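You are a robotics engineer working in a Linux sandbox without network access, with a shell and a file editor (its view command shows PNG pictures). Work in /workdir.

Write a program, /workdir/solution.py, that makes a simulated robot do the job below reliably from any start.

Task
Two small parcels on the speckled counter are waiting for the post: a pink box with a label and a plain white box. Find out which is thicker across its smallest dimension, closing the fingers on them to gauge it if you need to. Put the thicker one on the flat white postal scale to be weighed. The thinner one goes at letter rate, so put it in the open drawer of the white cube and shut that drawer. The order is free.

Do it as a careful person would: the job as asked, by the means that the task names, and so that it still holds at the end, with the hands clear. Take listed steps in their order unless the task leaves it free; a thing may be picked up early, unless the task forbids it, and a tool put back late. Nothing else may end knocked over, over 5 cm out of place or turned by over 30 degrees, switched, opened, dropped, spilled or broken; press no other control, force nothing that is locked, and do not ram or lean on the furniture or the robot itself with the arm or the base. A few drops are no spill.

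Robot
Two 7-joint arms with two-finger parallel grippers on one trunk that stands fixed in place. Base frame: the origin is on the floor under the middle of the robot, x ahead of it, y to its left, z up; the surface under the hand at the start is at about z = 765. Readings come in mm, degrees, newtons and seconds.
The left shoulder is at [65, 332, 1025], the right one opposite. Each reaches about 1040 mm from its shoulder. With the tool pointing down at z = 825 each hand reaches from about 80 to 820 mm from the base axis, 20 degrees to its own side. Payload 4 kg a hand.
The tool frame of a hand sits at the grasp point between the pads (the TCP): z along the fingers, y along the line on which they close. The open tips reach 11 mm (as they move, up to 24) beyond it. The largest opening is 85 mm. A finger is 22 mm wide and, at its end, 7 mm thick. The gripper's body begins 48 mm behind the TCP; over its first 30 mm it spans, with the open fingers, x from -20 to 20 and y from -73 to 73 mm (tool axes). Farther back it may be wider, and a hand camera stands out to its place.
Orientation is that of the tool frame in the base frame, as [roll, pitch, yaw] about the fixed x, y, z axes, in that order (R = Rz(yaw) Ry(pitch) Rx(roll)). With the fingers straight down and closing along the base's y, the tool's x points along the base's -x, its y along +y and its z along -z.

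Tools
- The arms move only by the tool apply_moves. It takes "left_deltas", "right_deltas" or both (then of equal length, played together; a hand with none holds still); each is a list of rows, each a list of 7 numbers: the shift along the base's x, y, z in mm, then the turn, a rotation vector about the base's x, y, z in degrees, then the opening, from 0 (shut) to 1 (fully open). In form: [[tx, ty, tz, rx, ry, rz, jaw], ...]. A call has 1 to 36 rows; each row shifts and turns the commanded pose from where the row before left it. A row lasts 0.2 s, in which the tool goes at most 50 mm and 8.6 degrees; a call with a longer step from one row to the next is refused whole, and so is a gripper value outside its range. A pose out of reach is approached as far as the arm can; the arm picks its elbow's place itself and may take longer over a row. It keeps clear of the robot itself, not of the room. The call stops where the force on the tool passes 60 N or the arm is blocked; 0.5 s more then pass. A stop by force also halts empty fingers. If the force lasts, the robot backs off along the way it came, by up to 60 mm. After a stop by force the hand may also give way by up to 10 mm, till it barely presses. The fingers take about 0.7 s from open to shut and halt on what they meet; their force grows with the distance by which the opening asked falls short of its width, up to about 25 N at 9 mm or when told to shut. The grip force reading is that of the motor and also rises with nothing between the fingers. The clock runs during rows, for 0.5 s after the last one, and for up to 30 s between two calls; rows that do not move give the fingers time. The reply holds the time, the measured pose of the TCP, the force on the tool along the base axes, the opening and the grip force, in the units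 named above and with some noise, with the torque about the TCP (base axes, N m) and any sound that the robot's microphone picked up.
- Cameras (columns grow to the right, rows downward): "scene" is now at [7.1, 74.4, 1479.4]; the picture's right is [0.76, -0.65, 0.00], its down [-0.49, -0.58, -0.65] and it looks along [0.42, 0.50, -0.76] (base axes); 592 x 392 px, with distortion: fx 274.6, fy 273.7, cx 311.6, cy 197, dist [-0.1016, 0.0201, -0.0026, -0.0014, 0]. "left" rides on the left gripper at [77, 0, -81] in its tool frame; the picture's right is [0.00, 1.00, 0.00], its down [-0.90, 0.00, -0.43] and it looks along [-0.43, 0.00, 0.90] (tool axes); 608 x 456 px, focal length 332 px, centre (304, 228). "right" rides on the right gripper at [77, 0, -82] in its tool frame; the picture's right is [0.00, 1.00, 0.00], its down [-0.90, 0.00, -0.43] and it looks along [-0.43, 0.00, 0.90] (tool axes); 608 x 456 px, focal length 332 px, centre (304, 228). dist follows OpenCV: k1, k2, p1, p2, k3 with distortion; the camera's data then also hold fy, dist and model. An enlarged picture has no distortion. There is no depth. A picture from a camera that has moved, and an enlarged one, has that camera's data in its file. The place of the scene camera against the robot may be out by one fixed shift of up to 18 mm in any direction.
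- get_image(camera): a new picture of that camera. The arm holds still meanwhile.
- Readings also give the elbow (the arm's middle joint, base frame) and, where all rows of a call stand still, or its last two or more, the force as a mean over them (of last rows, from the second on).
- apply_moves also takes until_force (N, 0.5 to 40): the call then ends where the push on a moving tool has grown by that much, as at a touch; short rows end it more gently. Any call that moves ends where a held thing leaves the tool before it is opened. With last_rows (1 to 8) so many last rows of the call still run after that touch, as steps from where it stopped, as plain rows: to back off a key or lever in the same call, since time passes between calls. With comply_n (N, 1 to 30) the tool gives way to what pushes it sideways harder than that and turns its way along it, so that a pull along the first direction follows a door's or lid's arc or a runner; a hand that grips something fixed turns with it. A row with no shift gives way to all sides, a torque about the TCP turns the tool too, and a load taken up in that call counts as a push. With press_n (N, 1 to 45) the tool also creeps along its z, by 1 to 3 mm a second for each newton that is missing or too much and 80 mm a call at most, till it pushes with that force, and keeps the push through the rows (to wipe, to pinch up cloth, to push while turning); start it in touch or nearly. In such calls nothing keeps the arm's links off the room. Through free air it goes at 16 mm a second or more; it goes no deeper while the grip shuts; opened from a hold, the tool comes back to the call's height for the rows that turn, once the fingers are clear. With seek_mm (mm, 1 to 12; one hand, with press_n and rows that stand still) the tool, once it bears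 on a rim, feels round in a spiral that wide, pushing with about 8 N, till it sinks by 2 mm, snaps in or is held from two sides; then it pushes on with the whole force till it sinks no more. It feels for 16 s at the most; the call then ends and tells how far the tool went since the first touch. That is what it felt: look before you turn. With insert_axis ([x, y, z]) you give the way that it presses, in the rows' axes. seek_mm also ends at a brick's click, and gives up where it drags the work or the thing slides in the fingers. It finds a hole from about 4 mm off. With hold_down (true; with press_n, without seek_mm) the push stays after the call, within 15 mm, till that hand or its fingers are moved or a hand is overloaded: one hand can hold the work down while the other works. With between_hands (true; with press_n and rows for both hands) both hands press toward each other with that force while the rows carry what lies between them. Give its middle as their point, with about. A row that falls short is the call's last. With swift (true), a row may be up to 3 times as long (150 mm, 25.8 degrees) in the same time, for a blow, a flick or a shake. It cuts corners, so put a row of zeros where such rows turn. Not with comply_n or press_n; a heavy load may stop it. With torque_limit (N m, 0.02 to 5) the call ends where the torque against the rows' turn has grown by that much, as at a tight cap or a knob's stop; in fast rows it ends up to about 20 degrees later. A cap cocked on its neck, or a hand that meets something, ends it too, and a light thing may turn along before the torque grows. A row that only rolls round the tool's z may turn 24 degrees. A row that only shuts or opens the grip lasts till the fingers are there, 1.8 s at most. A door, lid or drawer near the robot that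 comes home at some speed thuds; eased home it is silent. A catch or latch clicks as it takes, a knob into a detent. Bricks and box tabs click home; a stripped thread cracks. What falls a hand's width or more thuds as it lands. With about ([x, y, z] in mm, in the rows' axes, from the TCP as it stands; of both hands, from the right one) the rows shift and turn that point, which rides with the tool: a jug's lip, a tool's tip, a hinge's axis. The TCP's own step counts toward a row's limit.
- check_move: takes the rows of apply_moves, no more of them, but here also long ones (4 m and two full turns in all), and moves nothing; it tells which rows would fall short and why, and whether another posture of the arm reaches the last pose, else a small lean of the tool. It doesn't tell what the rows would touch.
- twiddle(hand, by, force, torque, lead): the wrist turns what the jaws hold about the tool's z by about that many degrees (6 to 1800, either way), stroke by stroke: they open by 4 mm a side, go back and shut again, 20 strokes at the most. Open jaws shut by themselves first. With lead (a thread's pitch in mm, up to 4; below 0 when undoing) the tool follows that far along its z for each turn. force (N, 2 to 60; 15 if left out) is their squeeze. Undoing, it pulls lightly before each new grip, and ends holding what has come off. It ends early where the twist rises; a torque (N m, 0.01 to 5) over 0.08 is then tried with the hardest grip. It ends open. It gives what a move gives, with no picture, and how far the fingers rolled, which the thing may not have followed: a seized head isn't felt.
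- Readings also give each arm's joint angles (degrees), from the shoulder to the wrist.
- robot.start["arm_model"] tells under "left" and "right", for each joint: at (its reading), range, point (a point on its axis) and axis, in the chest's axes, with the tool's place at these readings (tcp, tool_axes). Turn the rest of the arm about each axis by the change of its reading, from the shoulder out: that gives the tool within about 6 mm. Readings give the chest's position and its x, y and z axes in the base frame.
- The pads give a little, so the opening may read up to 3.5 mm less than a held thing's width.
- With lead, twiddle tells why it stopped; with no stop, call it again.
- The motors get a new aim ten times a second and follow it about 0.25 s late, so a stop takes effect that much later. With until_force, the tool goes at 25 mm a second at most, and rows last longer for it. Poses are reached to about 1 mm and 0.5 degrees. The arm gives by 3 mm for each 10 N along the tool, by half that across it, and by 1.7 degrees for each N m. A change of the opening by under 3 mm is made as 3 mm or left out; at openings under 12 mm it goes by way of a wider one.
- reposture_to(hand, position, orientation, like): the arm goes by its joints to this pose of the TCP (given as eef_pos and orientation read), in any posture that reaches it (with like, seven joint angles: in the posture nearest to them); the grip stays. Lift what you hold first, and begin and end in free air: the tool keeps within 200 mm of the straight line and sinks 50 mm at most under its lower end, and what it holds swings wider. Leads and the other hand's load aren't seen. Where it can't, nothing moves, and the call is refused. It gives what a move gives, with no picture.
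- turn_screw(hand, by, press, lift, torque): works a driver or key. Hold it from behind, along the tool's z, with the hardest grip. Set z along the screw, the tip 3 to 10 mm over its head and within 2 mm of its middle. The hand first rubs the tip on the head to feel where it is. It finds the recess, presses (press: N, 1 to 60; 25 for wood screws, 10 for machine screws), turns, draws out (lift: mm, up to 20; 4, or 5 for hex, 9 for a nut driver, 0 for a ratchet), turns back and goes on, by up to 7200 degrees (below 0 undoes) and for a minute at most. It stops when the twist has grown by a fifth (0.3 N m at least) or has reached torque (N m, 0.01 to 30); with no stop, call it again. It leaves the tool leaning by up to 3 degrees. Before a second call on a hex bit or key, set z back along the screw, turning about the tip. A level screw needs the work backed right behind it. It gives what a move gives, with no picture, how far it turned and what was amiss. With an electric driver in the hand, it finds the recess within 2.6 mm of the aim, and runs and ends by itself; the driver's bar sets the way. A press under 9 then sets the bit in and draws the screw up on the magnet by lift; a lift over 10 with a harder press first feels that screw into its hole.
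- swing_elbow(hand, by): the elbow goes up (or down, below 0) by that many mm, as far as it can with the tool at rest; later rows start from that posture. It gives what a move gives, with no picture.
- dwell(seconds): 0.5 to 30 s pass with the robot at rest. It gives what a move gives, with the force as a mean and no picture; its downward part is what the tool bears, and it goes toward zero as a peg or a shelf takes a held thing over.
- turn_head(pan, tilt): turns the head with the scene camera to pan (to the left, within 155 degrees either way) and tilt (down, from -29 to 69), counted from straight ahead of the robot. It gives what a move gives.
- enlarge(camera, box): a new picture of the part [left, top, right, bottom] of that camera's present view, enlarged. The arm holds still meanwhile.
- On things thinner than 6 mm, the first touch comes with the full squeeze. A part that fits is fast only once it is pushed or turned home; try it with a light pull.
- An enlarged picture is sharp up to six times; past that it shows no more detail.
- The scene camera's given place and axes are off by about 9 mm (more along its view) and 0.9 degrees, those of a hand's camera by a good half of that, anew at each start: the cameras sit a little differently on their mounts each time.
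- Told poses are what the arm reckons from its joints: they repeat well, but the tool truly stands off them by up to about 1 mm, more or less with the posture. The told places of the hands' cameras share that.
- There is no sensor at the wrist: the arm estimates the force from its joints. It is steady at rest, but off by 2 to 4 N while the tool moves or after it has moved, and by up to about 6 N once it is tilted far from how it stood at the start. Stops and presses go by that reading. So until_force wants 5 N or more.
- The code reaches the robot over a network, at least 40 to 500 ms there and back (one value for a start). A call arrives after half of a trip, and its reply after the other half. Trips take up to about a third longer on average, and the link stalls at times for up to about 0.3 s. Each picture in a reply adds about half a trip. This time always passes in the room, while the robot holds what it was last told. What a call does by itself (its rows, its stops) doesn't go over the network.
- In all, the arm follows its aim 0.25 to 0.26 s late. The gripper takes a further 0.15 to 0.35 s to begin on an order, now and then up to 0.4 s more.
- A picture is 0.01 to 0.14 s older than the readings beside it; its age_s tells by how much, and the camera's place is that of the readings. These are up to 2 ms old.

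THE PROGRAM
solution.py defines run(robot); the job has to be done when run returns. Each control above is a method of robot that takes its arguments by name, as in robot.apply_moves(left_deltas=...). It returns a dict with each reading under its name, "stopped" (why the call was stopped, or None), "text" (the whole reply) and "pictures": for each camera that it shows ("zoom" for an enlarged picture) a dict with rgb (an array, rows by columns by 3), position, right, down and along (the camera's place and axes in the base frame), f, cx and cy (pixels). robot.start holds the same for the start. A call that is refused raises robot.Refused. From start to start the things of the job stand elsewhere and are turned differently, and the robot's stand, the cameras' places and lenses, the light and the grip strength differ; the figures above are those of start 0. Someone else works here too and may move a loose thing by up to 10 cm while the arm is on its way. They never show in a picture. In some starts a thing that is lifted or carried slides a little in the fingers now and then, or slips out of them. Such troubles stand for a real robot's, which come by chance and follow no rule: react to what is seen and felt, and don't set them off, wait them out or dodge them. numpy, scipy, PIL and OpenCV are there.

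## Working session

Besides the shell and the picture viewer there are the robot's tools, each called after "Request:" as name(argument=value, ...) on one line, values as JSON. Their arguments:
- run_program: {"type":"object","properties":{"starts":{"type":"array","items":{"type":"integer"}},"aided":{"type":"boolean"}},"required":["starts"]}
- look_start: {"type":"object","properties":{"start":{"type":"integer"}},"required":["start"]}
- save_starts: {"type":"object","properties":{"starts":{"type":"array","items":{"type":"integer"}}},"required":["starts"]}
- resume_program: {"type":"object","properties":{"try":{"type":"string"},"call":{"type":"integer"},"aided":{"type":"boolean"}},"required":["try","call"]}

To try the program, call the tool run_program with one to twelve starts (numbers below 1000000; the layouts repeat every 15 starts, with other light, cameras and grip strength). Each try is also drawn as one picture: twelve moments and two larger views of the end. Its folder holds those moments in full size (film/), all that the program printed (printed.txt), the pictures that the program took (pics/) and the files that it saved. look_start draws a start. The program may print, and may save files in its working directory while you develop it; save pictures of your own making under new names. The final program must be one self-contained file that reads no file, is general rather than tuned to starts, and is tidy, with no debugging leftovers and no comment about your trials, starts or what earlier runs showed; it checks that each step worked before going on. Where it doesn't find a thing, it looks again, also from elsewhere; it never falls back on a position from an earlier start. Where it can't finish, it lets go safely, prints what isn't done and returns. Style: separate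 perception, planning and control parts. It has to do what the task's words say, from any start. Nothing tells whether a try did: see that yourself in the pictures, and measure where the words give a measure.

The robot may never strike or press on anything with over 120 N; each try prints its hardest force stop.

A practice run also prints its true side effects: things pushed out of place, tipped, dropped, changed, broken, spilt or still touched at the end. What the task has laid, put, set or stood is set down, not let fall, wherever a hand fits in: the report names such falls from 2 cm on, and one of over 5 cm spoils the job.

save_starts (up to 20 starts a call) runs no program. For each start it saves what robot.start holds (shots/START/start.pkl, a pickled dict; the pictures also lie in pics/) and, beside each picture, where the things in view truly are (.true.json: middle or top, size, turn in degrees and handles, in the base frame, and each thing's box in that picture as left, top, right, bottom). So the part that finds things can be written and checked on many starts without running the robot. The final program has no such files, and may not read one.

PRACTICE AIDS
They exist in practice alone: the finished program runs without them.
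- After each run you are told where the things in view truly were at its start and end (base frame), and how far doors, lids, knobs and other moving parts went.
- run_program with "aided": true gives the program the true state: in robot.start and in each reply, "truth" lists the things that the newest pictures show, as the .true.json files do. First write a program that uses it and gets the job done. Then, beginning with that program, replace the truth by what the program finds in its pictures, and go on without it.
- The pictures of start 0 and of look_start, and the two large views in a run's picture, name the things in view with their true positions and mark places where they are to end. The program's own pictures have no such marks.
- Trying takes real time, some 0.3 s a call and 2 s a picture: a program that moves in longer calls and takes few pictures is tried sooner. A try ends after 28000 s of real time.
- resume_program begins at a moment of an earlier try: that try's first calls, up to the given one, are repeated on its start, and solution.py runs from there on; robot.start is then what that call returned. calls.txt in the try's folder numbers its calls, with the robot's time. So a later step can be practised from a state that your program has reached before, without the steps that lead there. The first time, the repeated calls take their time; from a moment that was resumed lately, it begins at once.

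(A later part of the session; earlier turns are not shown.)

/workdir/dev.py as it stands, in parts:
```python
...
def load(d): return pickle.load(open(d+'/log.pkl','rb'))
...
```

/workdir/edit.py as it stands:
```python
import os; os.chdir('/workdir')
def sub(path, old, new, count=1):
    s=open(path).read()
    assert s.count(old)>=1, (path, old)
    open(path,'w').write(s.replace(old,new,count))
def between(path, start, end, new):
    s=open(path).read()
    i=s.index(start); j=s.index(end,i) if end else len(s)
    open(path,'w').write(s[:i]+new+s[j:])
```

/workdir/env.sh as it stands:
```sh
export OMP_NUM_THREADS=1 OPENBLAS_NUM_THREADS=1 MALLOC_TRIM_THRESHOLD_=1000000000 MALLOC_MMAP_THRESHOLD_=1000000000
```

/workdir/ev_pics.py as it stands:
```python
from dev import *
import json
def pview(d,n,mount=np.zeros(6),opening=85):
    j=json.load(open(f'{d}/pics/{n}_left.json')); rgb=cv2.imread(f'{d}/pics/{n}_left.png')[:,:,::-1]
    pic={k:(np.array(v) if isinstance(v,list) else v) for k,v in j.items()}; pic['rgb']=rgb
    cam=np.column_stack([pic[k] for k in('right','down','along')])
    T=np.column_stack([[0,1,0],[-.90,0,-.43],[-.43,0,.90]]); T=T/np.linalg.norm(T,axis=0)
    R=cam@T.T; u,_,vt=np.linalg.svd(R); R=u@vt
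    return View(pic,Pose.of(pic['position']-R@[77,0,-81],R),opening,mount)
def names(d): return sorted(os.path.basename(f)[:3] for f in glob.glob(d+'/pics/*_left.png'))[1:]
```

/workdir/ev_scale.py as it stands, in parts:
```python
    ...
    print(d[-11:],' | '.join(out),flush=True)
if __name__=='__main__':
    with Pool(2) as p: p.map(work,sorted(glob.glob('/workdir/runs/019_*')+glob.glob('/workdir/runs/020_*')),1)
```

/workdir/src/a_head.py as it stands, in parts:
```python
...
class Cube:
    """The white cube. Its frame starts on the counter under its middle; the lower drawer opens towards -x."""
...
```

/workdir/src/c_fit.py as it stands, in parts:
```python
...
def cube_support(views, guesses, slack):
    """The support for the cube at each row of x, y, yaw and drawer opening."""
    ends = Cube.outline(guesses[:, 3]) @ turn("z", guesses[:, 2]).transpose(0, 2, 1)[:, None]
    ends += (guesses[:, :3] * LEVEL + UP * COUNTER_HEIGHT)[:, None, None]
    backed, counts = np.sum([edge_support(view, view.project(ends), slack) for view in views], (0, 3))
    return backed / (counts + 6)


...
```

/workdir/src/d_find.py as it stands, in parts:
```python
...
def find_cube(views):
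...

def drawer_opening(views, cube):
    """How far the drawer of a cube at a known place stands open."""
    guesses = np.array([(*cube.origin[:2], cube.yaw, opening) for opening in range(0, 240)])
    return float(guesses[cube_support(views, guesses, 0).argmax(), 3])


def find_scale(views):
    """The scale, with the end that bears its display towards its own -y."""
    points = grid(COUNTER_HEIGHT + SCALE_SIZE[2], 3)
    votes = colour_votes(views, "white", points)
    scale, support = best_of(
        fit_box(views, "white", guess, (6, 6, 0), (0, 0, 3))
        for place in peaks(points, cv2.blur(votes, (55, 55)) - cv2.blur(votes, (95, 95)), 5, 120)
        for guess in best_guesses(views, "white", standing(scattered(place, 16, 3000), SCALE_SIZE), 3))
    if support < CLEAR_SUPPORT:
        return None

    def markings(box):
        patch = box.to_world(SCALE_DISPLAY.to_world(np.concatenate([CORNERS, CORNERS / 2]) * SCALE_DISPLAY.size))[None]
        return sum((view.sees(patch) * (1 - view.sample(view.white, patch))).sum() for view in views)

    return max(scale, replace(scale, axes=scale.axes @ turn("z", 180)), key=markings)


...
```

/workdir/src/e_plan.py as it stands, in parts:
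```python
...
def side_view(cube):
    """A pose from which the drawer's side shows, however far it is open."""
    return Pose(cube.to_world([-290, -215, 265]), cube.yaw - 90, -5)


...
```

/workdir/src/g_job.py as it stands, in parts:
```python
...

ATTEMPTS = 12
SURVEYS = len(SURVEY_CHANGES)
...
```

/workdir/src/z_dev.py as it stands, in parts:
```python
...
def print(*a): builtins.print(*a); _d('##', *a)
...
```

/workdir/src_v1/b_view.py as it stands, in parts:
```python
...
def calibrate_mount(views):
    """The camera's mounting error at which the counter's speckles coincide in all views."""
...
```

View /workdir/viz/drawer106.png

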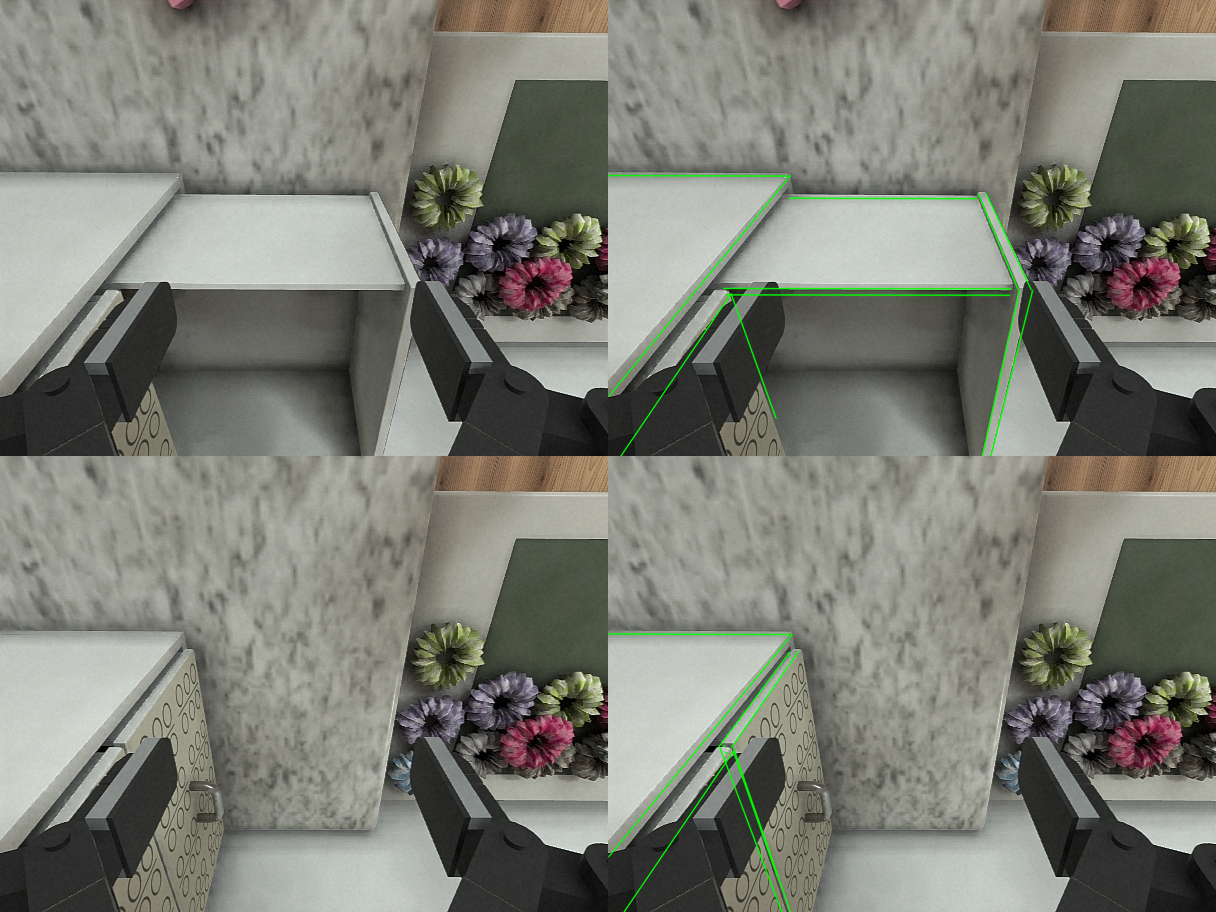

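```bash
cd /workdir && source env.sh && cat > ev_drawer.py <<'E'
from ev_pics import *
from multiprocessing import Pool
TX={0:(695,822),1:(645,822),2:(645,822),3:(645,872),4:(645,772),5:(595,772),6:(645,772),7:(595,822),8:(595,872),9:(645,872),10:(595,822),11:(695,822),12:(645,822),13:(645,872),14:(645,822)}
def prep(d):
    f=d+'/drawer.pkl'
    if not os.path.exists(f):
        N=names(d); vs=[pview(d,n) for n in N[:7]]; m=calibrate_mount(vs)
        cube=find_cube([replace(v,mount=m) for v in vs]); sv=side_view(cube)
        ns=[n for n in N if np.linalg.norm(pview(d,n).hand.position-sv.position)<8]
        pickle.dump((m,tuple(cube.origin),cube.yaw,cube.opening,ns),open(f,'wb'))
    m,o,y,op,ns=pickle.load(open(f,'rb'))
    return Cube(np.array(o),y,op),[pview(d,n,m) for n in ns]
def joint(views,cube):
    g=np.array([(*(cube.origin[:2]+s),cube.yaw,o) for s in itertools.product(range(-6,7,1),repeat=2) for o in range(0,240,1)])
    s=np.concatenate([cube_support(views,b,0) for b in np.array_split(g,10)])
    return g[s.argmax()],s.max()
def work(d):
    cube,vs=prep(d); t=np.array(TX[int(d.split('start')[1])%15]); out=[]
    for v in vs:
        t0=time.process_time(); g,s=joint([v],cube)
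        out.append(f'old {drawer_opening([v],cube):.0f} joint {g[3]:.0f} err {g[:2]-t} s={s:.2f} t={time.process_time()-t0:.1f}')
    print(d[-8:],cube.origin[:2]-t,'|',' | '.join(out),flush=True)
if __name__=='__main__':
    with Pool(2) as p: p.map(work,sorted(d for p in sys.argv[1:] for d in glob.glob('/workdir/runs/'+p)),1)
E
timeout 570 python3 ev_drawer.py '019_*' '020_*' '021_*'
```

```text
9_start1 [-2.4 -1. ] | old 200 joint 198 err [-4.4 -2. ] s=0.59 t=1.3 | old 2 joint 1 err [-2.4 -0. ] s=0.41 t=1.3
9_start0 [ 0.  -1.6] | old 201 joint 198 err [-2.  -3.6] s=0.58 t=1.2 | old 2 joint 2 err [ 0.  -1.6] s=0.40 t=1.2
9_start2 [-0.8  0.9] | old 201 joint 198 err [-2.8 -1.1] s=0.60 t=0.9 | old 2 joint 2 err [-1.8 -0.1] s=0.41 t=1.0
9_start3 [1.1 1.6] | old 200 joint 200 err [1.1 0.6] s=0.56 t=1.1 | old 0 joint 1 err [2.1 1.6] s=0.39 t=1.2
9_start4 [-0.5  1.2] | old 200 joint 200 err [-0.5  1.2] s=0.59 t=1.2 | old 2 joint 2 err [0.5 2.2] s=0.40 t=1.1
9_start5 [-2.   1.8] | old 200 joint 200 err [-2.   1.8] s=0.57 t=1.0 | old 2 joint 1 err [-3.   1.8] s=0.38 t=1.1
9_start6 [ 0.4 -0.5] | old 201 joint 200 err [-0.6 -1.5] s=0.59 t=1.3 | old 2 joint 2 err [ 0.4 -0.5] s=0.41 t=1.1
9_start7 [0.5 1.2] | old 199 joint 199 err [0.5 1.2] s=0.55 t=1.3 | old 3 joint 2 err [0.5 2.2] s=0.38 t=1.3
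_start10 [-0.9 -1.4] | old 200 joint 198 err [-2.9 -2.4] s=0.58 t=1.1 | old 2 joint 1 err [-1.9 -1.4] s=0.41 t=1.1
_start11 [1.5 1.7] | old 201 joint 199 err [0.5 0.7] s=0.55 t=1.1 | old 1 joint 1 err [1.5 1.7] s=0.42 t=1.1
_start12 [-1.5 -1. ] | old 200 joint 199 err [-2.5 -1. ] s=0.58 t=1.1 | old 2 joint 2 err [-1.5  0. ] s=0.41 t=1.0
_start13 [-2.7  1.3] | old 200 joint 199 err [-3.7  2.3] s=0.54 t=1.0 | old 3 joint 1 err [-4.7  1.3] s=0.40 t=0.8
0_start8 [-1.1  1.9] | old 200 joint 200 err [-1.1  1.9] s=0.55 t=0.8 | old 2 joint 2 err [-1.1  1.9] s=0.42 t=0.8
_start14 [ 1.1 -0.1] | old 200 joint 199 err [ 0.1 -0.1] s=0.57 t=0.9 | old 2 joint 1 err [ 0.1 -0.1] s=0.42 t=0.9
0_start9 [1.2 0.5] | old 200 joint 199 err [ 0.2 -0.5] s=0.56 t=0.7 | old 2 joint 2 err [ 0.2 -0.5] s=0.38 t=0.7
start100 [1.3 2.6] | old 201 joint 200 err [0.3 1.6] s=0.55 t=0.7 | old 2 joint 2 err [1.3 2.6] s=0.41 t=0.7
start101 [-1.4  1.2] | old 201 joint 201 err [-1.4  1.2] s=0.58 t=0.8 | old 2 joint 2 err [-1.4  1.2] s=0.39 t=0.8
start102 [-2.3  1.4] | old 200 joint 199 err [-3.3 -0.6] s=0.60 t=1.0 | old 1 joint 1 err [-3.3 -0.6] s=0.41 t=1.0
start104 [-1.7 -0.5] | old 200 joint 199 err [-2.7 -2.5] s=0.56 t=0.8 | old 1 joint 2 err [-0.7 -0.5] s=0.41 t=0.9
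start103 [-3.  -0.4] | old 199 joint 199 err [-3.  -0.4] s=0.59 t=0.9 | old 2 joint 1 err [-3.   0.6] s=0.43 t=0.9
start105 [-2.7  2.3] | old 199 joint 199 err [-2.7  2.3] s=0.60 t=0.7 | old 1 joint 1 err [-1.7  3.3] s=0.40 t=0.8
start106 [2.9 4.7] | old 204 joint 204 err [3.9 0.7] s=0.50 t=0.8 | old 7 joint 2 err [2.9 0.7] s=0.38 t=0.8 | old 7 joint 2 err [2.9 0.7] s=0.39 t=1.0 | old 7 joint 2 err [2.9 0.7] s=0.39 t=1.0
start107 [ 0.7 -0.2] | old 201 joint 200 err [-0.3 -1.2] s=0.59 t=1.0 | old 2 joint 2 err [-0.3 -1.2] s=0.42 t=0.7
start108 [-3.3  1.7] | old 199 joint 199 err [-3.3  1.7] s=0.58 t=1.0 | old 2 joint 2 err [-2.3  2.7] s=0.40 t=0.8
start109 [-1.1  3.3] | old 201 joint 200 err [-2.1  2.3] s=0.60 t=0.8 | old 2 joint 2 err [-2.1  2.3] s=0.40 t=0.8
start110 [0.1 2.7] | old 200 joint 199 err [-0.9  1.7] s=0.56 t=0.9 | old 2 joint 1 err [-0.9  2.7] s=0.41 t=0.8
start111 [-0.3  3.7] | old 200 joint 199 err [-1.3  2.7] s=0.59 t=1.1 | old 1 joint 1 err [-0.3  3.7] s=0.41 t=0.9
```

```bash
cd /workdir && source env.sh && python3 - <<'E'
from edit import *
between('src/d_find.py','def drawer_opening','def find_scale','''def drawer_opening(views, cube):
    """How far the drawer stands open, measured against the case as the same pictures show it."""
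    shifts = np.arange(-7, 8)
    guesses = np.array(list(itertools.product(cube.origin[0] + shifts, cube.origin[1] + shifts, [cube.yaw], range(240))))
    support = np.concatenate([cube_support(views, batch, 0) for batch in np.array_split(guesses, 20)])
    return float(guesses[support.argmax(), 3])


''')
sub('src/d_find.py','''    shifts = np.arange(-7, 8)
    guesses = np.array(list(itertools.product(cube.origin[0] + shifts, cube.origin[1] + shifts, [cube.yaw], range(240))))
''','''    xs, ys = np.add.outer(cube.origin[:2], np.arange(-7, 8))
    guesses = np.array(list(itertools.product(xs, ys, [cube.yaw], range(240))))
''')
sub('src/g_job.py','ATTEMPTS = 12','ATTEMPTS = 20')
E
cat > ev_drawer2.py <<'E'
from ev_drawer import *
def work(d):
    cube,vs=prep(d); return d[-8:]+' '+','.join(f'{drawer_opening([v],cube):.0f}' for v in vs)
if __name__=='__main__':
    with Pool(2) as p: print('; '.join(p.map(work,sorted(d for p in sys.argv[1:] for d in glob.glob('/workdir/runs/'+p)),1)))
E
python3 ev_drawer2.py '019_*' '020_*' '021_*'; ./build.sh final; awk 'length>120{print FILENAME": "FNR}' solution.py
```

```text
9_start0 198,2; 9_start1 198,1; 9_start2 198,2; 9_start3 200,1; 9_start4 200,2; 9_start5 200,1; 9_start6 200,2; 9_start7 199,2; _start10 198,1; _start11 199,1; _start12 199,2; _start13 199,1; _start14 199,1; 0_start8 200,2; 0_start9 199,2; start100 200,2; start101 201,2; start102 199,1; start103 199,1; start104 199,2; start105 199,1; start106 204,2,2,2; start107 200,2; start108 199,2; start109 200,2; start110 199,1; start111 199,1
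1625 solution.py
```

Request:
run_program(starts=[2002,2003,2004,2005,2006,2007,2008,2009,2010,2011,2012,2013])

```text
start 2002: the program ran to its end; ended at 260 s after 112 calls; force stops 0; side effects: none; picture: runs/022_start2002/film.png
truly, at the start (base frame, mm): tag pack middle [378.0, 268.0, 815.0], turned -95.0 degrees; postal scale pan top [610.0, 344.0, 783.0], turned 0.0 degrees; clip box middle [351.0, 383.0, 777.0], turned 92.0 degrees; white cube lower drawer compartment top [381.0, 822.0, 786.0], turned -90.0 degrees; white cube lower drawer middle [363.0, 822.0, 835.0], slid to 200.0 (shut 0.0, open 225.0); white backdrop board middle [390.0, -239.0, 767.0], turned 3.0 degrees; postal scale tare button middle [665.0, 240.0, 784.0], slid to -0.0 (shut 0.0, open 2.0); postal scale middle [610.0, 326.0, 774.0], turned 0.0 degrees
truly, at the end (base frame, mm): tag pack middle [610.0, 344.0, 833.0], turned -90.0 degrees; white cube lower drawer middle [563.0, 822.0, 835.0], slid to 0.0 (shut 0.0, open 225.0); sewing machine start button middle [457.0, -710.0, 950.0], slid to -0.0 (shut 0.0, open 3.0); postal scale middle [610.0, 326.0, 774.0], turned 0.0 degrees; white backdrop board middle [390.0, -239.0, 767.0], turned 3.0 degrees; sewing machine needle bar middle [506.0, -725.0, 899.0], slid to 0.3 (shut 0.0, open 20.0); postal scale tare button middle [665.0, 240.0, 784.0], slid to -0.0 (shut 0.0, open 2.0); sewing machine presser foot middle [521.0, -725.0, 877.0], slid to 0.1 (shut 0.0, open 12.0)
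truly, parts that move: white cube lower drawer slides from 0 (shut) to 225 (open) mm: 200 at the start, -0 to 200 on the way, 0 at the end; postal scale tare button slides from 0 (shut) to 2 (open) mm: -0 at the start, -0 to -0 on the way, -0 at the end; white cube upper drawer slides from 0 (shut) to 225 (open) mm: 0 at the start, 0 to 0 on the way, 0 at the end; sewing machine start button slides from 0 (shut) to 3 (open) mm: -0 at the start, -0 to -0 on the way, -0 at the end; sewing machine needle bar slides from 0 (shut) to 20 (open) mm: 0.3 at the start, 0.3 to 0.3 on the way, 0.3 at the end; sewing machine presser foot slides from 0 (shut) to 12 (open) mm: 0.1 at the start, 0.1 to 0.1 on the way, 0.1 at the end
Thickness: pink 24 mm, white 48 mm.
Setback with the pink parcel: it slipped out of the fingers.
The pink parcel is in the drawer.
The drawer is shut.
The white parcel is on the scale.

start 2003: the program ran to its end; ended at 211 s after 79 calls; force stops 0; side effects: none; picture: runs/022_start2003/film.png
truly, at the start (base frame, mm): tag pack middle [314.0, 97.0, 815.0], turned 58.0 degrees; postal scale pan top [610.0, 252.0, 783.0], turned 0.0 degrees; clip box middle [426.0, 436.0, 777.0], turned -50.0 degrees; white cube lower drawer middle [363.0, 872.0, 835.0], slid to 200.0 (shut 0.0, open 225.0); postal scale middle [610.0, 234.0, 774.0], turned 0.0 degrees; postal scale tare button middle [665.0, 148.0, 784.0], slid to -0.0 (shut 0.0, open 2.0); beaded wooden stand middle [580.0, 860.0, 1179.0], turned 0.0 degrees
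truly, at the end (base frame, mm): tag pack middle [610.0, 251.0, 833.0], turned 90.0 degrees; white cube lower drawer middle [563.0, 872.0, 835.0], slid to 0.0 (shut 0.0, open 225.0); sewing machine reverse button middle [457.0, -660.0, 985.0], slid to -0.0 (shut 0.0, open 3.0); sewing machine start button middle [457.0, -660.0, 950.0], slid to -0.0 (shut 0.0, open 3.0); white backdrop board middle [390.0, -331.0, 767.0], turned 3.0 degrees; sewing machine needle bar middle [506.0, -675.0, 899.0], slid to 0.3 (shut 0.0, open 20.0); postal scale middle [610.0, 234.0, 774.0], turned 0.0 degrees; sewing machine presser foot middle [521.0, -675.0, 877.0], slid to 0.1 (shut 0.0, open 12.0); sewing machine bobbin door middle [392.0, -675.0, 806.0], turned to 0.0 degrees (shut 0.0, open 92.0); leather bookmark middle [270.0, -670.0, 766.0], turned -90.0 degrees
truly, parts that move: white cube lower drawer slides from 0 (shut) to 225 (open) mm: 200 at the start, -0 to 200 on the way, 0 at the end; postal scale tare button slides from 0 (shut) to 2 (open) mm: -0 at the start, -0 to -0 on the way, -0 at the end; white cube upper drawer slides from 0 (shut) to 225 (open) mm: 0 at the start, 0 to 0 on the way, 0 at the end; white desk upper corner drawer slides from 0 (shut) to 268 (open) mm: 0 at the start, 0 to 0 on the way, 0 at the end; white desk lower corner drawer slides from 0 (shut) to 268 (open) mm: 0 at the start, 0 to 0 on the way, 0 at the end; sewing machine reverse button slides from 0 (shut) to 3 (open) mm: -0 at the start, -0 to -0 on the way, -0 at the end; sewing machine start button slides from 0 (shut) to 3 (open) mm: -0 at the start, -0 to -0 on the way, -0 at the end; sewing machine needle bar slides from 0 (shut) to 20 (open) mm: 0.3 at the start, 0.3 to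 0.3 on the way, 0.3 at the end
Thickness: pink 24 mm, white 47 mm.
The pink parcel is in the drawer.
The drawer is shut.
The white parcel is on the scale.

start 2004: the program ran to its end; ended at 249 s after 95 calls; force stops 0; side effects: none; picture: runs/022_start2004/film.png
truly, at the start (base frame, mm): tag pack middle [412.0, 241.0, 815.0], turned 100.0 degrees; postal scale pan top [660.0, 384.0, 783.0], turned 0.0 degrees; clip box middle [414.0, 500.0, 777.0], turned -122.0 degrees; white cube lower drawer compartment top [431.0, 872.0, 786.0], turned -90.0 degrees; white cube lower drawer middle [413.0, 872.0, 835.0], slid to 200.0 (shut 0.0, open 225.0); white cube upper drawer middle [613.0, 872.0, 995.0], slid to 0.0 (shut 0.0, open 225.0); scrunchie middle [180.0, 750.0, 738.0], turned 52.0 degrees; white backdrop board middle [440.0, -199.0, 767.0], turned 3.0 degrees; postal scale middle [660.0, 366.0, 774.0], turned 0.0 degrees; beaded wooden stand middle [630.0, 860.0, 1179.0], turned 0.0 degrees
truly, at the end (base frame, mm): tag pack middle [660.0, 384.0, 833.0], turned 90.0 degrees; white cube lower drawer middle [613.0, 872.0, 835.0], slid to 0.0 (shut 0.0, open 225.0); sewing machine start button middle [507.0, -660.0, 950.0], slid to -0.0 (shut 0.0, open 3.0); postal scale middle [660.0, 366.0, 774.0], turned 0.0 degrees; sewing machine needle bar middle [556.0, -675.0, 899.0], slid to 0.3 (shut 0.0, open 20.0); white backdrop board middle [440.0, -199.0, 767.0], turned 3.0 degrees; sewing machine bobbin door middle [442.0, -675.0, 806.0], turned to 0.0 degrees (shut 0.0, open 92.0); sewing machine presser foot middle [571.0, -675.0, 877.0], slid to 0.1 (shut 0.0, open 12.0); leather bookmark middle [320.0, -670.0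, 766.0], turned -90.0 degrees
truly, parts that move: white cube lower drawer slides from 0 (shut) to 225 (open) mm: 200 at the start, -0 to 200 on the way, 0 at the end; white cube upper drawer slides from 0 (shut) to 225 (open) mm: 0 at the start, 0 to 0 on the way, 0 at the end; postal scale tare button slides from 0 (shut) to 2 (open) mm: -0 at the start, -0 to -0 on the way, -0 at the end; white desk upper corner drawer slides from 0 (shut) to 268 (open) mm: 0 at the start, 0 to 0 on the way, 0 at the end; white desk lower corner drawer slides from 0 (shut) to 268 (open) mm: 0 at the start, 0 to 0 on the way, 0 at the end; sewing machine start button slides from 0 (shut) to 3 (open) mm: -0 at the start, -0 to -0 on the way, -0 at the end; sewing machine needle bar slides from 0 (shut) to 20 (open) mm: 0.3 at the start, 0.3 to 0.3 on the way, 0.3 at the end; sewing machine bobbin door turns from 0 (shut) to 92 (open) degrees: 0 at the start, 0 to 0 on the way, 0 at the end
Thickness: pink 24 mm, white 48 mm.
Setback with the pink parcel: it is not where it was.
The pink parcel is in the drawer.
The drawer is shut.
The white parcel is on the scale.

start 2005: the program ran to its end; ended at 453 s after 176 calls; force stops 0; side effects: none; picture: runs/022_start2005/film.png
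truly, at the start (base frame, mm): tag pack middle [412.0, 332.0, 815.0], turned -167.0 degrees; postal scale pan top [610.0, 545.0, 783.0], turned 0.0 degrees; clip box middle [310.0, 400.0, 777.0], turned 70.0 degrees; white cube lower drawer compartment top [381.0, 822.0, 786.0], turned -90.0 degrees; white cube lower drawer middle [363.0, 822.0, 835.0], slid to 200.0 (shut 0.0, open 225.0); white cube upper drawer middle [563.0, 822.0, 995.0], slid to 0.0 (shut 0.0, open 225.0); postal scale middle [610.0, 527.0, 774.0], turned 0.0 degrees; white backdrop board middle [390.0, -38.0, 767.0], turned 3.0 degrees; white cube middle [595.0, 822.0, 938.0], turned -90.0 degrees; beaded wooden stand middle [580.0, 810.0, 1179.0], turned 0.0 degrees; postal scale tare button middle [665.0, 441.0, 784.0], slid to -0.0 (shut 0.0, open 2.0); label printer middle [565.0, 835.0, 1276.0], turned -55.0 degrees; label printer lid middle [564.0, 834.0, 1331.0], turned to -0.0 degrees (shut 0.0, open 80.0); label printer cord middle [564.0, 970.0, 1195.0]
truly, at the end (base frame, mm): tag pack middle [610.0, 543.0, 833.0], turned -90.0 degrees; white cube lower drawer middle [563.0, 822.0, 835.0], slid to 0.0 (shut 0.0, open 225.0); sewing machine start button middle [457.0, -710.0, 950.0], slid to -0.0 (shut 0.0, open 3.0); postal scale middle [610.0, 527.0, 774.0], turned 0.0 degrees; postal scale tare button middle [665.0, 441.0, 784.0], slid to -0.0 (shut 0.0, open 2.0); label printer print button middle [561.0, 740.0, 1272.0], slid to -0.0 (shut 0.0, open 3.0); sewing machine needle bar middle [506.0, -725.0, 899.0], slid to 0.3 (shut 0.0, open 20.0); sewing machine presser foot middle [521.0, -725.0, 877.0], slid to 0.1 (shut 0.0, open 12.0)
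truly, parts that move: white cube lower drawer slides from 0 (shut) to 225 (open) mm: 200 at the start, -0 to 200 on the way, 0 at the end; white cube upper drawer slides from 0 (shut) to 225 (open) mm: 0 at the start, 0 to 0 on the way, 0 at the end; postal scale tare button slides from 0 (shut) to 2 (open) mm: -0 at the start, -0 to -0 on the way, -0 at the end; label printer lid turns from 0 (shut) to 80 (open) degrees: -0 at the start, -0 to -0 on the way, -0 at the end; sewing machine start button slides from 0 (shut) to 3 (open) mm: -0 at the start, -0 to -0 on the way, -0 at the end; label printer print button slides from 0 (shut) to 3 (open) mm: -0 at the start, -0 to -0 on the way, -0 at the end; sewing machine needle bar slides from 0 (shut) to 20 (open) mm: 0.3 at the start, 0.3 to 0.3 on the way, 0.3 at the end; sewing machine presser foot slides from 0 (shut) to 12 (open) mm: 0.1 at the start, 0.1 to 0.1 on the way, 0.1 at the end
Thickness: pink 24 mm, white 48 mm.
Setback with the pink parcel: it slipped out of the fingers.
Setback with the pink parcel: it slipped out of the fingers.
Setback with the pink parcel: it slipped out of the fingers.
The pink parcel is in the drawer.
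The drawer is shut.
The white parcel is on the scale.

start 2006: the program ran to its end; ended at 248 s after 95 calls; force stops 0; side effects: none; picture: runs/022_start2006/film.png
truly, at the start (base frame, mm): tag pack middle [514.0, 99.0, 815.0], turned -101.0 degrees; postal scale pan top [662.0, 398.0, 783.0], turned 0.0 degrees; clip box middle [464.0, 512.0, 777.0], turned -137.0 degrees; white cube lower drawer compartment top [481.0, 822.0, 786.0], turned -90.0 degrees; white cube lower drawer middle [463.0, 822.0, 835.0], slid to 200.0 (shut 0.0, open 225.0); white backdrop board middle [442.0, -185.0, 767.0], turned 3.0 degrees; beaded wooden stand middle [680.0, 810.0, 1179.0], turned 0.0 degrees
truly, at the end (base frame, mm): tag pack middle [663.0, 398.0, 833.0], turned -90.0 degrees; white cube lower drawer middle [663.0, 822.0, 835.0], slid to 0.0 (shut 0.0, open 225.0); postal scale middle [662.0, 380.0, 774.0], turned 0.0 degrees; white backdrop board middle [442.0, -185.0, 767.0], turned 3.0 degrees
truly, parts that move: white cube lower drawer slides from 0 (shut) to 225 (open) mm: 200 at the start, -0 to 200 on the way, 0 at the end; postal scale tare button slides from 0 (shut) to 2 (open) mm: -0 at the start, -0 to -0 on the way, -0 at the end; white cube upper drawer slides from 0 (shut) to 225 (open) mm: 0 at the start, 0 to 0 on the way, 0 at the end; white desk upper corner drawer slides from 0 (shut) to 268 (open) mm: 0 at the start, 0 to 0 on the way, 0 at the end; white desk lower corner drawer slides from 0 (shut) to 268 (open) mm: 0 at the start, 0 to 0 on the way, 0 at the end
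Thickness: pink 24 mm, white 48 mm.
Setback with the pink parcel: it is not where it was.
The pink parcel is in the drawer.
The drawer is shut.
The white parcel is on the scale.

start 2007: the program ran to its end; ended at 215 s after 84 calls; force stops 0; side effects: none; picture: runs/022_start2007/film.png
truly, at the start (base frame, mm): tag pack middle [345.0, 62.0, 815.0], turned -144.0 degrees; postal scale pan top [660.0, 216.0, 783.0], turned 0.0 degrees; clip box middle [399.0, 384.0, 777.0], turned -123.0 degrees; white cube lower drawer middle [413.0, 822.0, 835.0], slid to 200.0 (shut 0.0, open 225.0); white cube upper drawer middle [613.0, 822.0, 995.0], slid to 0.0 (shut 0.0, open 225.0); beaded wooden stand middle [630.0, 810.0, 1179.0], turned 0.0 degrees; white cube middle [645.0, 822.0, 938.0], turned -90.0 degrees
truly, at the end (base frame, mm): tag pack middle [660.0, 216.0, 833.0], turned -90.0 degrees; white cube lower drawer middle [613.0, 822.0, 835.0], slid to 0.0 (shut 0.0, open 225.0); white backdrop board middle [440.0, -367.0, 767.0], turned 3.0 degrees; sewing machine start button middle [507.0, -710.0, 950.0], slid to -0.0 (shut 0.0, open 3.0)
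truly, parts that move: white cube lower drawer slides from 0 (shut) to 225 (open) mm: 200 at the start, -0 to 200 on the way, 0 at the end; white cube upper drawer slides from 0 (shut) to 225 (open) mm: 0 at the start, 0 to 0 on the way, 0 at the end; postal scale tare button slides from 0 (shut) to 2 (open) mm: -0 at the start, -0 to -0 on the way, -0 at the end; white desk upper corner drawer slides from 0 (shut) to 268 (open) mm: 0 at the start, 0 to 0 on the way, 0 at the end; white desk lower corner drawer slides from 0 (shut) to 268 (open) mm: 0 at the start, 0 to 0 on the way, 0 at the end; sewing machine start button slides from 0 (shut) to 3 (open) mm: -0 at the start, -0 to -0 on the way, -0 at the end
Thickness: pink 24 mm, white 49 mm.
The pink parcel is in the drawer.
The drawer is shut.
The white parcel is on the scale.

start 2008: the program ran to its end; ended at 306 s after 138 calls; force stops 0; side effects: none; picture: runs/022_start2008/film.png
truly, at the start (base frame, mm): tag pack middle [507.0, 109.0, 815.0], turned -40.0 degrees; postal scale pan top [660.0, 327.0, 783.0], turned 0.0 degrees; clip box middle [443.0, 455.0, 777.0], turned 137.0 degrees; white cube lower drawer compartment top [431.0, 872.0, 786.0], turned -90.0 degrees; white cube lower drawer middle [413.0, 872.0, 835.0], slid to 200.0 (shut 0.0, open 225.0); white cube upper drawer middle [613.0, 872.0, 995.0], slid to 0.0 (shut 0.0, open 225.0); beaded wooden stand middle [630.0, 860.0, 1179.0], turned 0.0 degrees; white cube middle [645.0, 872.0, 938.0], turned -90.0 degrees; white backdrop board middle [440.0, -256.0, 767.0], turned 3.0 degrees; postal scale middle [660.0, 309.0, 774.0], turned 0.0 degrees
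truly, at the end (base frame, mm): tag pack middle [660.0, 328.0, 833.0], turned -90.0 degrees; white cube lower drawer middle [613.0, 872.0, 835.0], slid to 0.0 (shut 0.0, open 225.0); sewing machine start button middle [507.0, -660.0, 950.0], slid to -0.0 (shut 0.0, open 3.0); white backdrop board middle [440.0, -256.0, 767.0], turned 3.0 degrees; sewing machine needle bar middle [556.0, -675.0, 899.0], slid to 0.3 (shut 0.0, open 20.0); postal scale middle [660.0, 309.0, 774.0], turned 0.0 degrees; sewing machine bobbin door middle [442.0, -675.0, 806.0], turned to 0.0 degrees (shut 0.0, open 92.0); sewing machine presser foot middle [571.0, -675.0, 877.0], slid to 0.1 (shut 0.0, open 12.0); leather bookmark middle [320.0, -670.0, 766.0], turned -90.0 degrees
truly, parts that move: white cube lower drawer slides from 0 (shut) to 225 (open) mm: 200 at the start, -0 to 200 on the way, 0 at the end; white cube upper drawer slides from 0 (shut) to 225 (open) mm: 0 at the start, 0 to 0 on the way, 0 at the end; postal scale tare button slides from 0 (shut) to 2 (open) mm: -0 at the start, -0 to -0 on the way, -0 at the end; white desk upper corner drawer slides from 0 (shut) to 268 (open) mm: 0 at the start, 0 to 0 on the way, 0 at the end; white desk lower corner drawer slides from 0 (shut) to 268 (open) mm: 0 at the start, 0 to 0 on the way, 0 at the end; sewing machine start button slides from 0 (shut) to 3 (open) mm: -0 at the start, -0 to -0 on the way, -0 at the end; sewing machine needle bar slides from 0 (shut) to 20 (open) mm: 0.3 at the start, 0.3 to 0.3 on the way, 0.3 at the end; sewing machine bobbin door turns from 0 (shut) to 92 (open) degrees: 0 at the start, 0 to 0 on the way, 0 at the end
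Thickness: pink 24 mm, white 48 mm.
Setback with the pink parcel: it slipped out of the fingers.
Setback with the pink parcel: it slipped out of the fingers.
The pink parcel is in the drawer.
The drawer is shut.
The white parcel is on the scale.

start 2009: the program ran to its end; ended at 413 s after 198 calls; force stops 0; side effects: none; picture: runs/022_start2009/film.png
truly, at the start (base frame, mm): tag pack middle [441.0, 47.0, 815.0], turned 50.0 degrees; postal scale pan top [660.0, 209.0, 783.0], turned 0.0 degrees; clip box middle [394.0, 314.0, 777.0], turned -61.0 degrees; white cube lower drawer compartment top [431.0, 822.0, 786.0], turned -90.0 degrees; white cube lower drawer middle [413.0, 822.0, 835.0], slid to 200.0 (shut 0.0, open 225.0); beaded wooden stand middle [630.0, 810.0, 1179.0], turned 0.0 degrees; white cube upper drawer middle [613.0, 822.0, 995.0], slid to 0.0 (shut 0.0, open 225.0); label printer middle [615.0, 835.0, 1276.0], turned -55.0 degrees; postal scale middle [660.0, 191.0, 774.0], turned 0.0 degrees
truly, at the end (base frame, mm): tag pack middle [660.0, 210.0, 833.0], turned 90.0 degrees; white cube lower drawer middle [613.0, 822.0, 835.0], slid to 0.0 (shut 0.0, open 225.0); white backdrop board middle [440.0, -374.0, 767.0], turned 3.0 degrees; sewing machine start button middle [507.0, -710.0, 950.0], slid to -0.0 (shut 0.0, open 3.0)
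truly, parts that move: white cube lower drawer slides from 0 (shut) to 225 (open) mm: 200 at the start, -0 to 200 on the way, 0 at the end; white cube upper drawer slides from 0 (shut) to 225 (open) mm: 0 at the start, 0 to 0 on the way, 0 at the end; postal scale tare button slides from 0 (shut) to 2 (open) mm: -0 at the start, -0 to -0 on the way, -0 at the end; white desk upper corner drawer slides from 0 (shut) to 268 (open) mm: 0 at the start, 0 to 0 on the way, 0 at the end; white desk lower corner drawer slides from 0 (shut) to 268 (open) mm: 0 at the start, 0 to 0 on the way, 0 at the end; sewing machine start button slides from 0 (shut) to 3 (open) mm: -0 at the start, -0 to -0 on the way, -0 at the end
Thickness: pink 23 mm, white 48 mm.
Setback with the pink parcel: it is not where it was.
The pink parcel is in the drawer.
The drawer is shut.
Setback with the white parcel: it slipped out of the fingers.
Setback with the white parcel: it slipped out of the fingers.
Setback with the white parcel: it slipped out of the fingers.
Setback with the white parcel: it slipped out of the fingers.
The white parcel is on the scale.

start 2010: the program ran to its end; ended at 249 s after 108 calls; force stops 0; side effects: none; picture: runs/022_start2010/film.png
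truly, at the start (base frame, mm): tag pack middle [632.0, 198.0, 815.0], turned 122.0 degrees; postal scale pan top [710.0, 429.0, 783.0], turned 0.0 degrees; clip box middle [458.0, 324.0, 777.0], turned 116.0 degrees; white cube lower drawer compartment top [481.0, 822.0, 786.0], turned -90.0 degrees; white cube lower drawer middle [463.0, 822.0, 835.0], slid to 200.0 (shut 0.0, open 225.0); white cube upper drawer middle [663.0, 822.0, 995.0], slid to 0.0 (shut 0.0, open 225.0); label printer print button middle [661.0, 740.0, 1272.0], slid to -0.0 (shut 0.0, open 3.0); white backdrop board middle [490.0, -154.0, 767.0], turned 3.0 degrees; beaded wooden stand middle [680.0, 810.0, 1179.0], turned 0.0 degrees; white cube middle [695.0, 822.0, 938.0], turned -90.0 degrees; scrunchie middle [230.0, 700.0, 738.0], turned 52.0 degrees; label printer middle [665.0, 835.0, 1276.0], turned -55.0 degrees; postal scale middle [710.0, 411.0, 774.0], turned 0.0 degrees; label printer lid middle [664.0, 834.0, 1331.0], turned to -0.0 degrees (shut 0.0, open 80.0); white desk upper corner drawer middle [412.0, 728.0, 618.0], slid to 0.0 (shut 0.0, open 268.0)
truly, at the end (base frame, mm): tag pack middle [709.0, 430.0, 833.0], turned 90.0 degrees; white cube lower drawer middle [663.0, 822.0, 835.0], slid to 0.0 (shut 0.0, open 225.0); sewing machine start button middle [557.0, -710.0, 950.0], slid to -0.0 (shut 0.0, open 3.0); postal scale middle [710.0, 411.0, 774.0], turned 0.0 degrees
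truly, parts that move: white cube lower drawer slides from 0 (shut) to 225 (open) mm: 200 at the start, -0 to 200 on the way, 0 at the end; white cube upper drawer slides from 0 (shut) to 225 (open) mm: 0 at the start, 0 to 0 on the way, 0 at the end; label printer print button slides from 0 (shut) to 3 (open) mm: -0 at the start, -0 to -0 on the way, -0 at the end; label printer lid turns from 0 (shut) to 80 (open) degrees: -0 at the start, -0 to -0 on the way, -0 at the end; white desk upper corner drawer slides from 0 (shut) to 268 (open) mm: 0 at the start, 0 to 0 on the way, 0 at the end; postal scale tare button slides from 0 (shut) to 2 (open) mm: -0 at the start, -0 to -0 on the way, -0 at the end; white desk lower corner drawer slides from 0 (shut) to 268 (open) mm: 0 at the start, 0 to 0 on the way, 0 at the end; sewing machine start button slides from 0 (shut) to 3 (open) mm: -0 at the start, -0 to -0 on the way, -0 at the end
Thickness: pink 24 mm, white 48 mm.
The pink parcel is in the drawer.
The drawer is shut.
Setback with the white parcel: it slipped out of the fingers.
The white parcel is on the scale.

start 2011: the program ran to its end; ended at 206 s after 82 calls; force stops 0; side effects: none; picture: runs/022_start2011/film.png
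truly, at the start (base frame, mm): tag pack middle [595.0, 74.0, 815.0], turned 93.0 degrees; postal scale pan top [660.0, 351.0, 783.0], turned 0.0 degrees; clip box middle [433.0, 465.0, 777.0], turned -63.0 degrees; white cube lower drawer compartment top [431.0, 822.0, 786.0], turned -90.0 degrees; white cube lower drawer middle [413.0, 822.0, 835.0], slid to 200.0 (shut 0.0, open 225.0); sewing machine needle bar middle [556.0, -725.0, 899.0], slid to 0.3 (shut 0.0, open 20.0); sewing machine presser foot middle [571.0, -725.0, 877.0], slid to 0.1 (shut 0.0, open 12.0); white backdrop board middle [440.0, -232.0, 767.0], turned 3.0 degrees; sewing machine bobbin door middle [442.0, -725.0, 806.0], turned to 0.0 degrees (shut 0.0, open 92.0); felt pen middle [838.0, -482.0, 833.0], turned 100.0 degrees; felt pen middle [841.0, -498.0, 833.0], turned 100.0 degrees; felt pen middle [844.0, -514.0, 833.0], turned 100.0 degrees; pen pot middle [830.0, -500.0, 810.0], turned 100.0 degrees
truly, at the end (base frame, mm): tag pack middle [661.0, 350.0, 833.0], turned 90.0 degrees; white cube lower drawer middle [613.0, 822.0, 835.0], slid to 0.0 (shut 0.0, open 225.0); sewing machine start button middle [507.0, -710.0, 950.0], slid to -0.0 (shut 0.0, open 3.0); white backdrop board middle [440.0, -232.0, 767.0], turned 3.0 degrees; postal scale middle [660.0, 333.0, 774.0], turned 0.0 degrees
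truly, parts that move: white cube lower drawer slides from 0 (shut) to 225 (open) mm: 200 at the start, -0 to 200 on the way, 0 at the end; sewing machine needle bar slides from 0 (shut) to 20 (open) mm: 0.3 at the start, 0.3 to 0.3 on the way, 0.3 at the end; sewing machine presser foot slides from 0 (shut) to 12 (open) mm: 0.1 at the start, 0.1 to 0.1 on the way, 0.1 at the end; sewing machine bobbin door turns from 0 (shut) to 92 (open) degrees: 0 at the start, 0 to 0 on the way, 0 at the end; postal scale tare button slides from 0 (shut) to 2 (open) mm: -0 at the start, -0 to -0 on the way, -0 at the end; white cube upper drawer slides from 0 (shut) to 225 (open) mm: 0 at the start, 0 to 0 on the way, 0 at the end; white desk upper corner drawer slides from 0 (shut) to 268 (open) mm: 0 at the start, 0 to 0 on the way, 0 at the end; white desk lower corner drawer slides from 0 (shut) to 268 (open) mm: 0 at the start, 0 to 0 on the way, 0 at the end
Thickness: pink 24 mm, white 48 mm.
The pink parcel is in the drawer.
The drawer is shut.
The white parcel is on the scale.

start 2012: the program ran to its end; ended at 430 s after 177 calls; force stops 0; side effects: none; picture: runs/022_start2012/film.png
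truly, at the start (base frame, mm): tag pack middle [393.0, 274.0, 815.0], turned -56.0 degrees; postal scale pan top [660.0, 362.0, 783.0], turned 0.0 degrees; clip box middle [628.0, 533.0, 777.0], turned -115.0 degrees; white cube lower drawer compartment top [431.0, 822.0, 786.0], turned -90.0 degrees; white cube lower drawer middle [413.0, 822.0, 835.0], slid to 200.0 (shut 0.0, open 225.0); white backdrop board middle [440.0, -221.0, 767.0], turned 3.0 degrees; white cube upper drawer middle [613.0, 822.0, 995.0], slid to 0.0 (shut 0.0, open 225.0)
truly, at the end (base frame, mm): tag pack middle [660.0, 361.0, 833.0], turned -90.0 degrees; white cube lower drawer middle [613.0, 822.0, 835.0], slid to 0.0 (shut 0.0, open 225.0); sewing machine start button middle [507.0, -710.0, 950.0], slid to -0.0 (shut 0.0, open 3.0); white backdrop board middle [440.0, -221.0, 767.0], turned 3.0 degrees; postal scale middle [660.0, 344.0, 774.0], turned 0.0 degrees
truly, parts that move: white cube lower drawer slides from 0 (shut) to 225 (open) mm: 200 at the start, -0 to 200 on the way, 0 at the end; white cube upper drawer slides from 0 (shut) to 225 (open) mm: 0 at the start, 0 to 0 on the way, 0 at the end; postal scale tare button slides from 0 (shut) to 2 (open) mm: -0 at the start, -0 to -0 on the way, -0 at the end; white desk upper corner drawer slides from 0 (shut) to 268 (open) mm: 0 at the start, 0 to 0 on the way, 0 at the end; white desk lower corner drawer slides from 0 (shut) to 268 (open) mm: 0 at the start, 0 to 0 on the way, 0 at the end; sewing machine start button slides from 0 (shut) to 3 (open) mm: -0 at the start, -0 to -0 on the way, -0 at the end
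Thickness: pink 23 mm, white 48 mm.
Setback with the pink parcel: it slipped out of the fingers.
Setback with the pink parcel: it slipped out of the fingers.
Setback with the pink parcel: it slipped out of the fingers.
The pink parcel is in the drawer.
The drawer is shut.
The white parcel is on the scale.

start 2013: the program ran to its end; ended at 346 s after 157 calls; force stops 0; side effects: none; picture: runs/022_start2013/film.png
truly, at the start (base frame, mm): tag pack middle [439.0, 209.0, 815.0], turned -95.0 degrees; postal scale pan top [594.0, 448.0, 783.0], turned 0.0 degrees; clip box middle [405.0, 578.0, 777.0], turned -155.0 degrees; white cube lower drawer compartment top [431.0, 872.0, 786.0], turned -90.0 degrees; white cube lower drawer middle [413.0, 872.0, 835.0], slid to 200.0 (shut 0.0, open 225.0); white cube upper drawer middle [613.0, 872.0, 995.0], slid to 0.0 (shut 0.0, open 225.0); beaded wooden stand middle [630.0, 860.0, 1179.0], turned 0.0 degrees; white cube middle [645.0, 872.0, 938.0], turned -90.0 degrees; postal scale middle [594.0, 430.0, 774.0], turned 0.0 degrees; white backdrop board middle [374.0, -135.0, 767.0], turned 3.0 degrees
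truly, at the end (base frame, mm): tag pack middle [594.0, 449.0, 833.0], turned -90.0 degrees; white cube lower drawer middle [613.0, 872.0, 835.0], slid to 0.0 (shut 0.0, open 225.0); sewing machine reverse button middle [507.0, -660.0, 985.0], slid to -0.0 (shut 0.0, open 3.0); sewing machine start button middle [507.0, -660.0, 950.0], slid to -0.0 (shut 0.0, open 3.0); postal scale middle [594.0, 430.0, 774.0], turned 0.0 degrees; postal scale tare button middle [649.0, 344.0, 784.0], slid to -0.0 (shut 0.0, open 2.0); sewing machine needle bar middle [556.0, -675.0, 899.0], slid to 0.3 (shut 0.0, open 20.0); sewing machine bobbin door middle [442.0, -675.0, 806.0], turned to 0.0 degrees (shut 0.0, open 92.0); sewing machine presser foot middle [571.0, -675.0, 877.0], slid to 0.1 (shut 0.0, open 12.0); white backdrop board middle [374.0, -135.0, 767.0], turned 3.0 degrees; leather bookmark middle [320.0, -670.0, 766.0], turned -90.0 degrees
truly, parts that move: white cube lower drawer slides from 0 (shut) to 225 (open) mm: 200 at the start, -0 to 200 on the way, 0 at the end; white cube upper drawer slides from 0 (shut) to 225 (open) mm: 0 at the start, 0 to 0 on the way, 0 at the end; postal scale tare button slides from 0 (shut) to 2 (open) mm: -0 at the start, -0 to -0 on the way, -0 at the end; white desk upper corner drawer slides from 0 (shut) to 268 (open) mm: 0 at the start, 0 to 0 on the way, 0 at the end; white desk lower corner drawer slides from 0 (shut) to 268 (open) mm: 0 at the start, 0 to 0 on the way, 0 at the end; sewing machine reverse button slides from 0 (shut) to 3 (open) mm: -0 at the start, -0 to -0 on the way, -0 at the end; sewing machine start button slides from 0 (shut) to 3 (open) mm: -0 at the start, -0 to -0 on the way, -0 at the end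; sewing machine needle bar slides from 0 (shut) to 20 (open) mm: 0.3 at the start, 0.3 to 0.3 on the way, 0.3 at the end
Thickness: pink 24 mm, white 48 mm.
Setback with the pink parcel: it is not where it was.
Setback with the pink parcel: it slipped out of the fingers.
Setback with the pink parcel: it slipped out of the fingers.
The pink parcel is in the drawer.
The drawer is shut.
The white parcel is on the scale.
```

```bash
cd /workdir && source env.sh && cmp solution.py runs/022_start2013/solution.py && echo "solution.py is the file that ran" && python3 - <<'E'
from ev_pics import *
ims=[];ends=[]
for d in sorted(glob.glob('runs/022_*')):
    N=names(d); P=[(n,pview(d,n).hand) for n in N]
    ymax=max(h.position[1] for n,h in P)
    inside=[n for n,h in P if h.position[1]>ymax-90 and h.position[1]>680 and h.position[2]>930]
    n=inside[-1]
    im=cv2.resize(cv2.imread(f'{d}/pics/{n}_left.png'),(380,285),interpolation=cv2.INTER_AREA)
    im=(255*(im/255)**.7).astype(np.uint8)
    cv2.putText(im,d[-4:]+' #'+n,(5,20),0,.6,(0,255,255),2); ims.append(im)
    f=cv2.imread(d+'/film.png')[600:1000,18:622]
    f=cv2.resize(f,(380,252),interpolation=cv2.INTER_AREA); cv2.putText(f,d[-4:],(5,20),0,.6,(0,255,255),2); ends.append(f)
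cv2.imwrite('viz/in_drawer_022.png',np.vstack([np.hstack(ims[i:i+4]) for i in (0,4,8)]))
cv2.imwrite('viz/ends_022.png',np.vstack([np.hstack(ends[i:i+4]) for i in (0,4,8)]))
E
echo slips; grep -c "slipped" runs/022_*/printed.txt | tr '\n' ' '; echo; grep -h "Setback\|Not" runs/022_*/printed.txt | sort | uniq -c; grep -h "Setback\|Not" runs/021_*/printed.txt | sort | uniq -c
```

```text
solution.py is the file that ran
slips
runs/022_start2002/printed.txt:1 runs/022_start2003/printed.txt:0 runs/022_start2004/printed.txt:0 runs/022_start2005/printed.txt:3 runs/022_start2006/printed.txt:0 runs/022_start2007/printed.txt:0 runs/022_start2008/printed.txt:2 runs/022_start2009/printed.txt:4 runs/022_start2010/printed.txt:1 runs/022_start2011/printed.txt:0 runs/022_start2012/printed.txt:3 runs/022_start2013/printed.txt:2 
      4 Setback with the pink parcel: it is not where it was.
     11 Setback with the pink parcel: it slipped out of the fingers.
      5 Setback with the white parcel: it slipped out of the fingers.
      1 Not done: posting the pink parcel in the drawer and shutting it (the drawer stays open by 7 mm).
      3 Setback with the pink parcel: it is not where it was.
     12 Setback with the pink parcel: it slipped out of the fingers.
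      2 Setback with the white parcel: it slipped out of the fingers.
```

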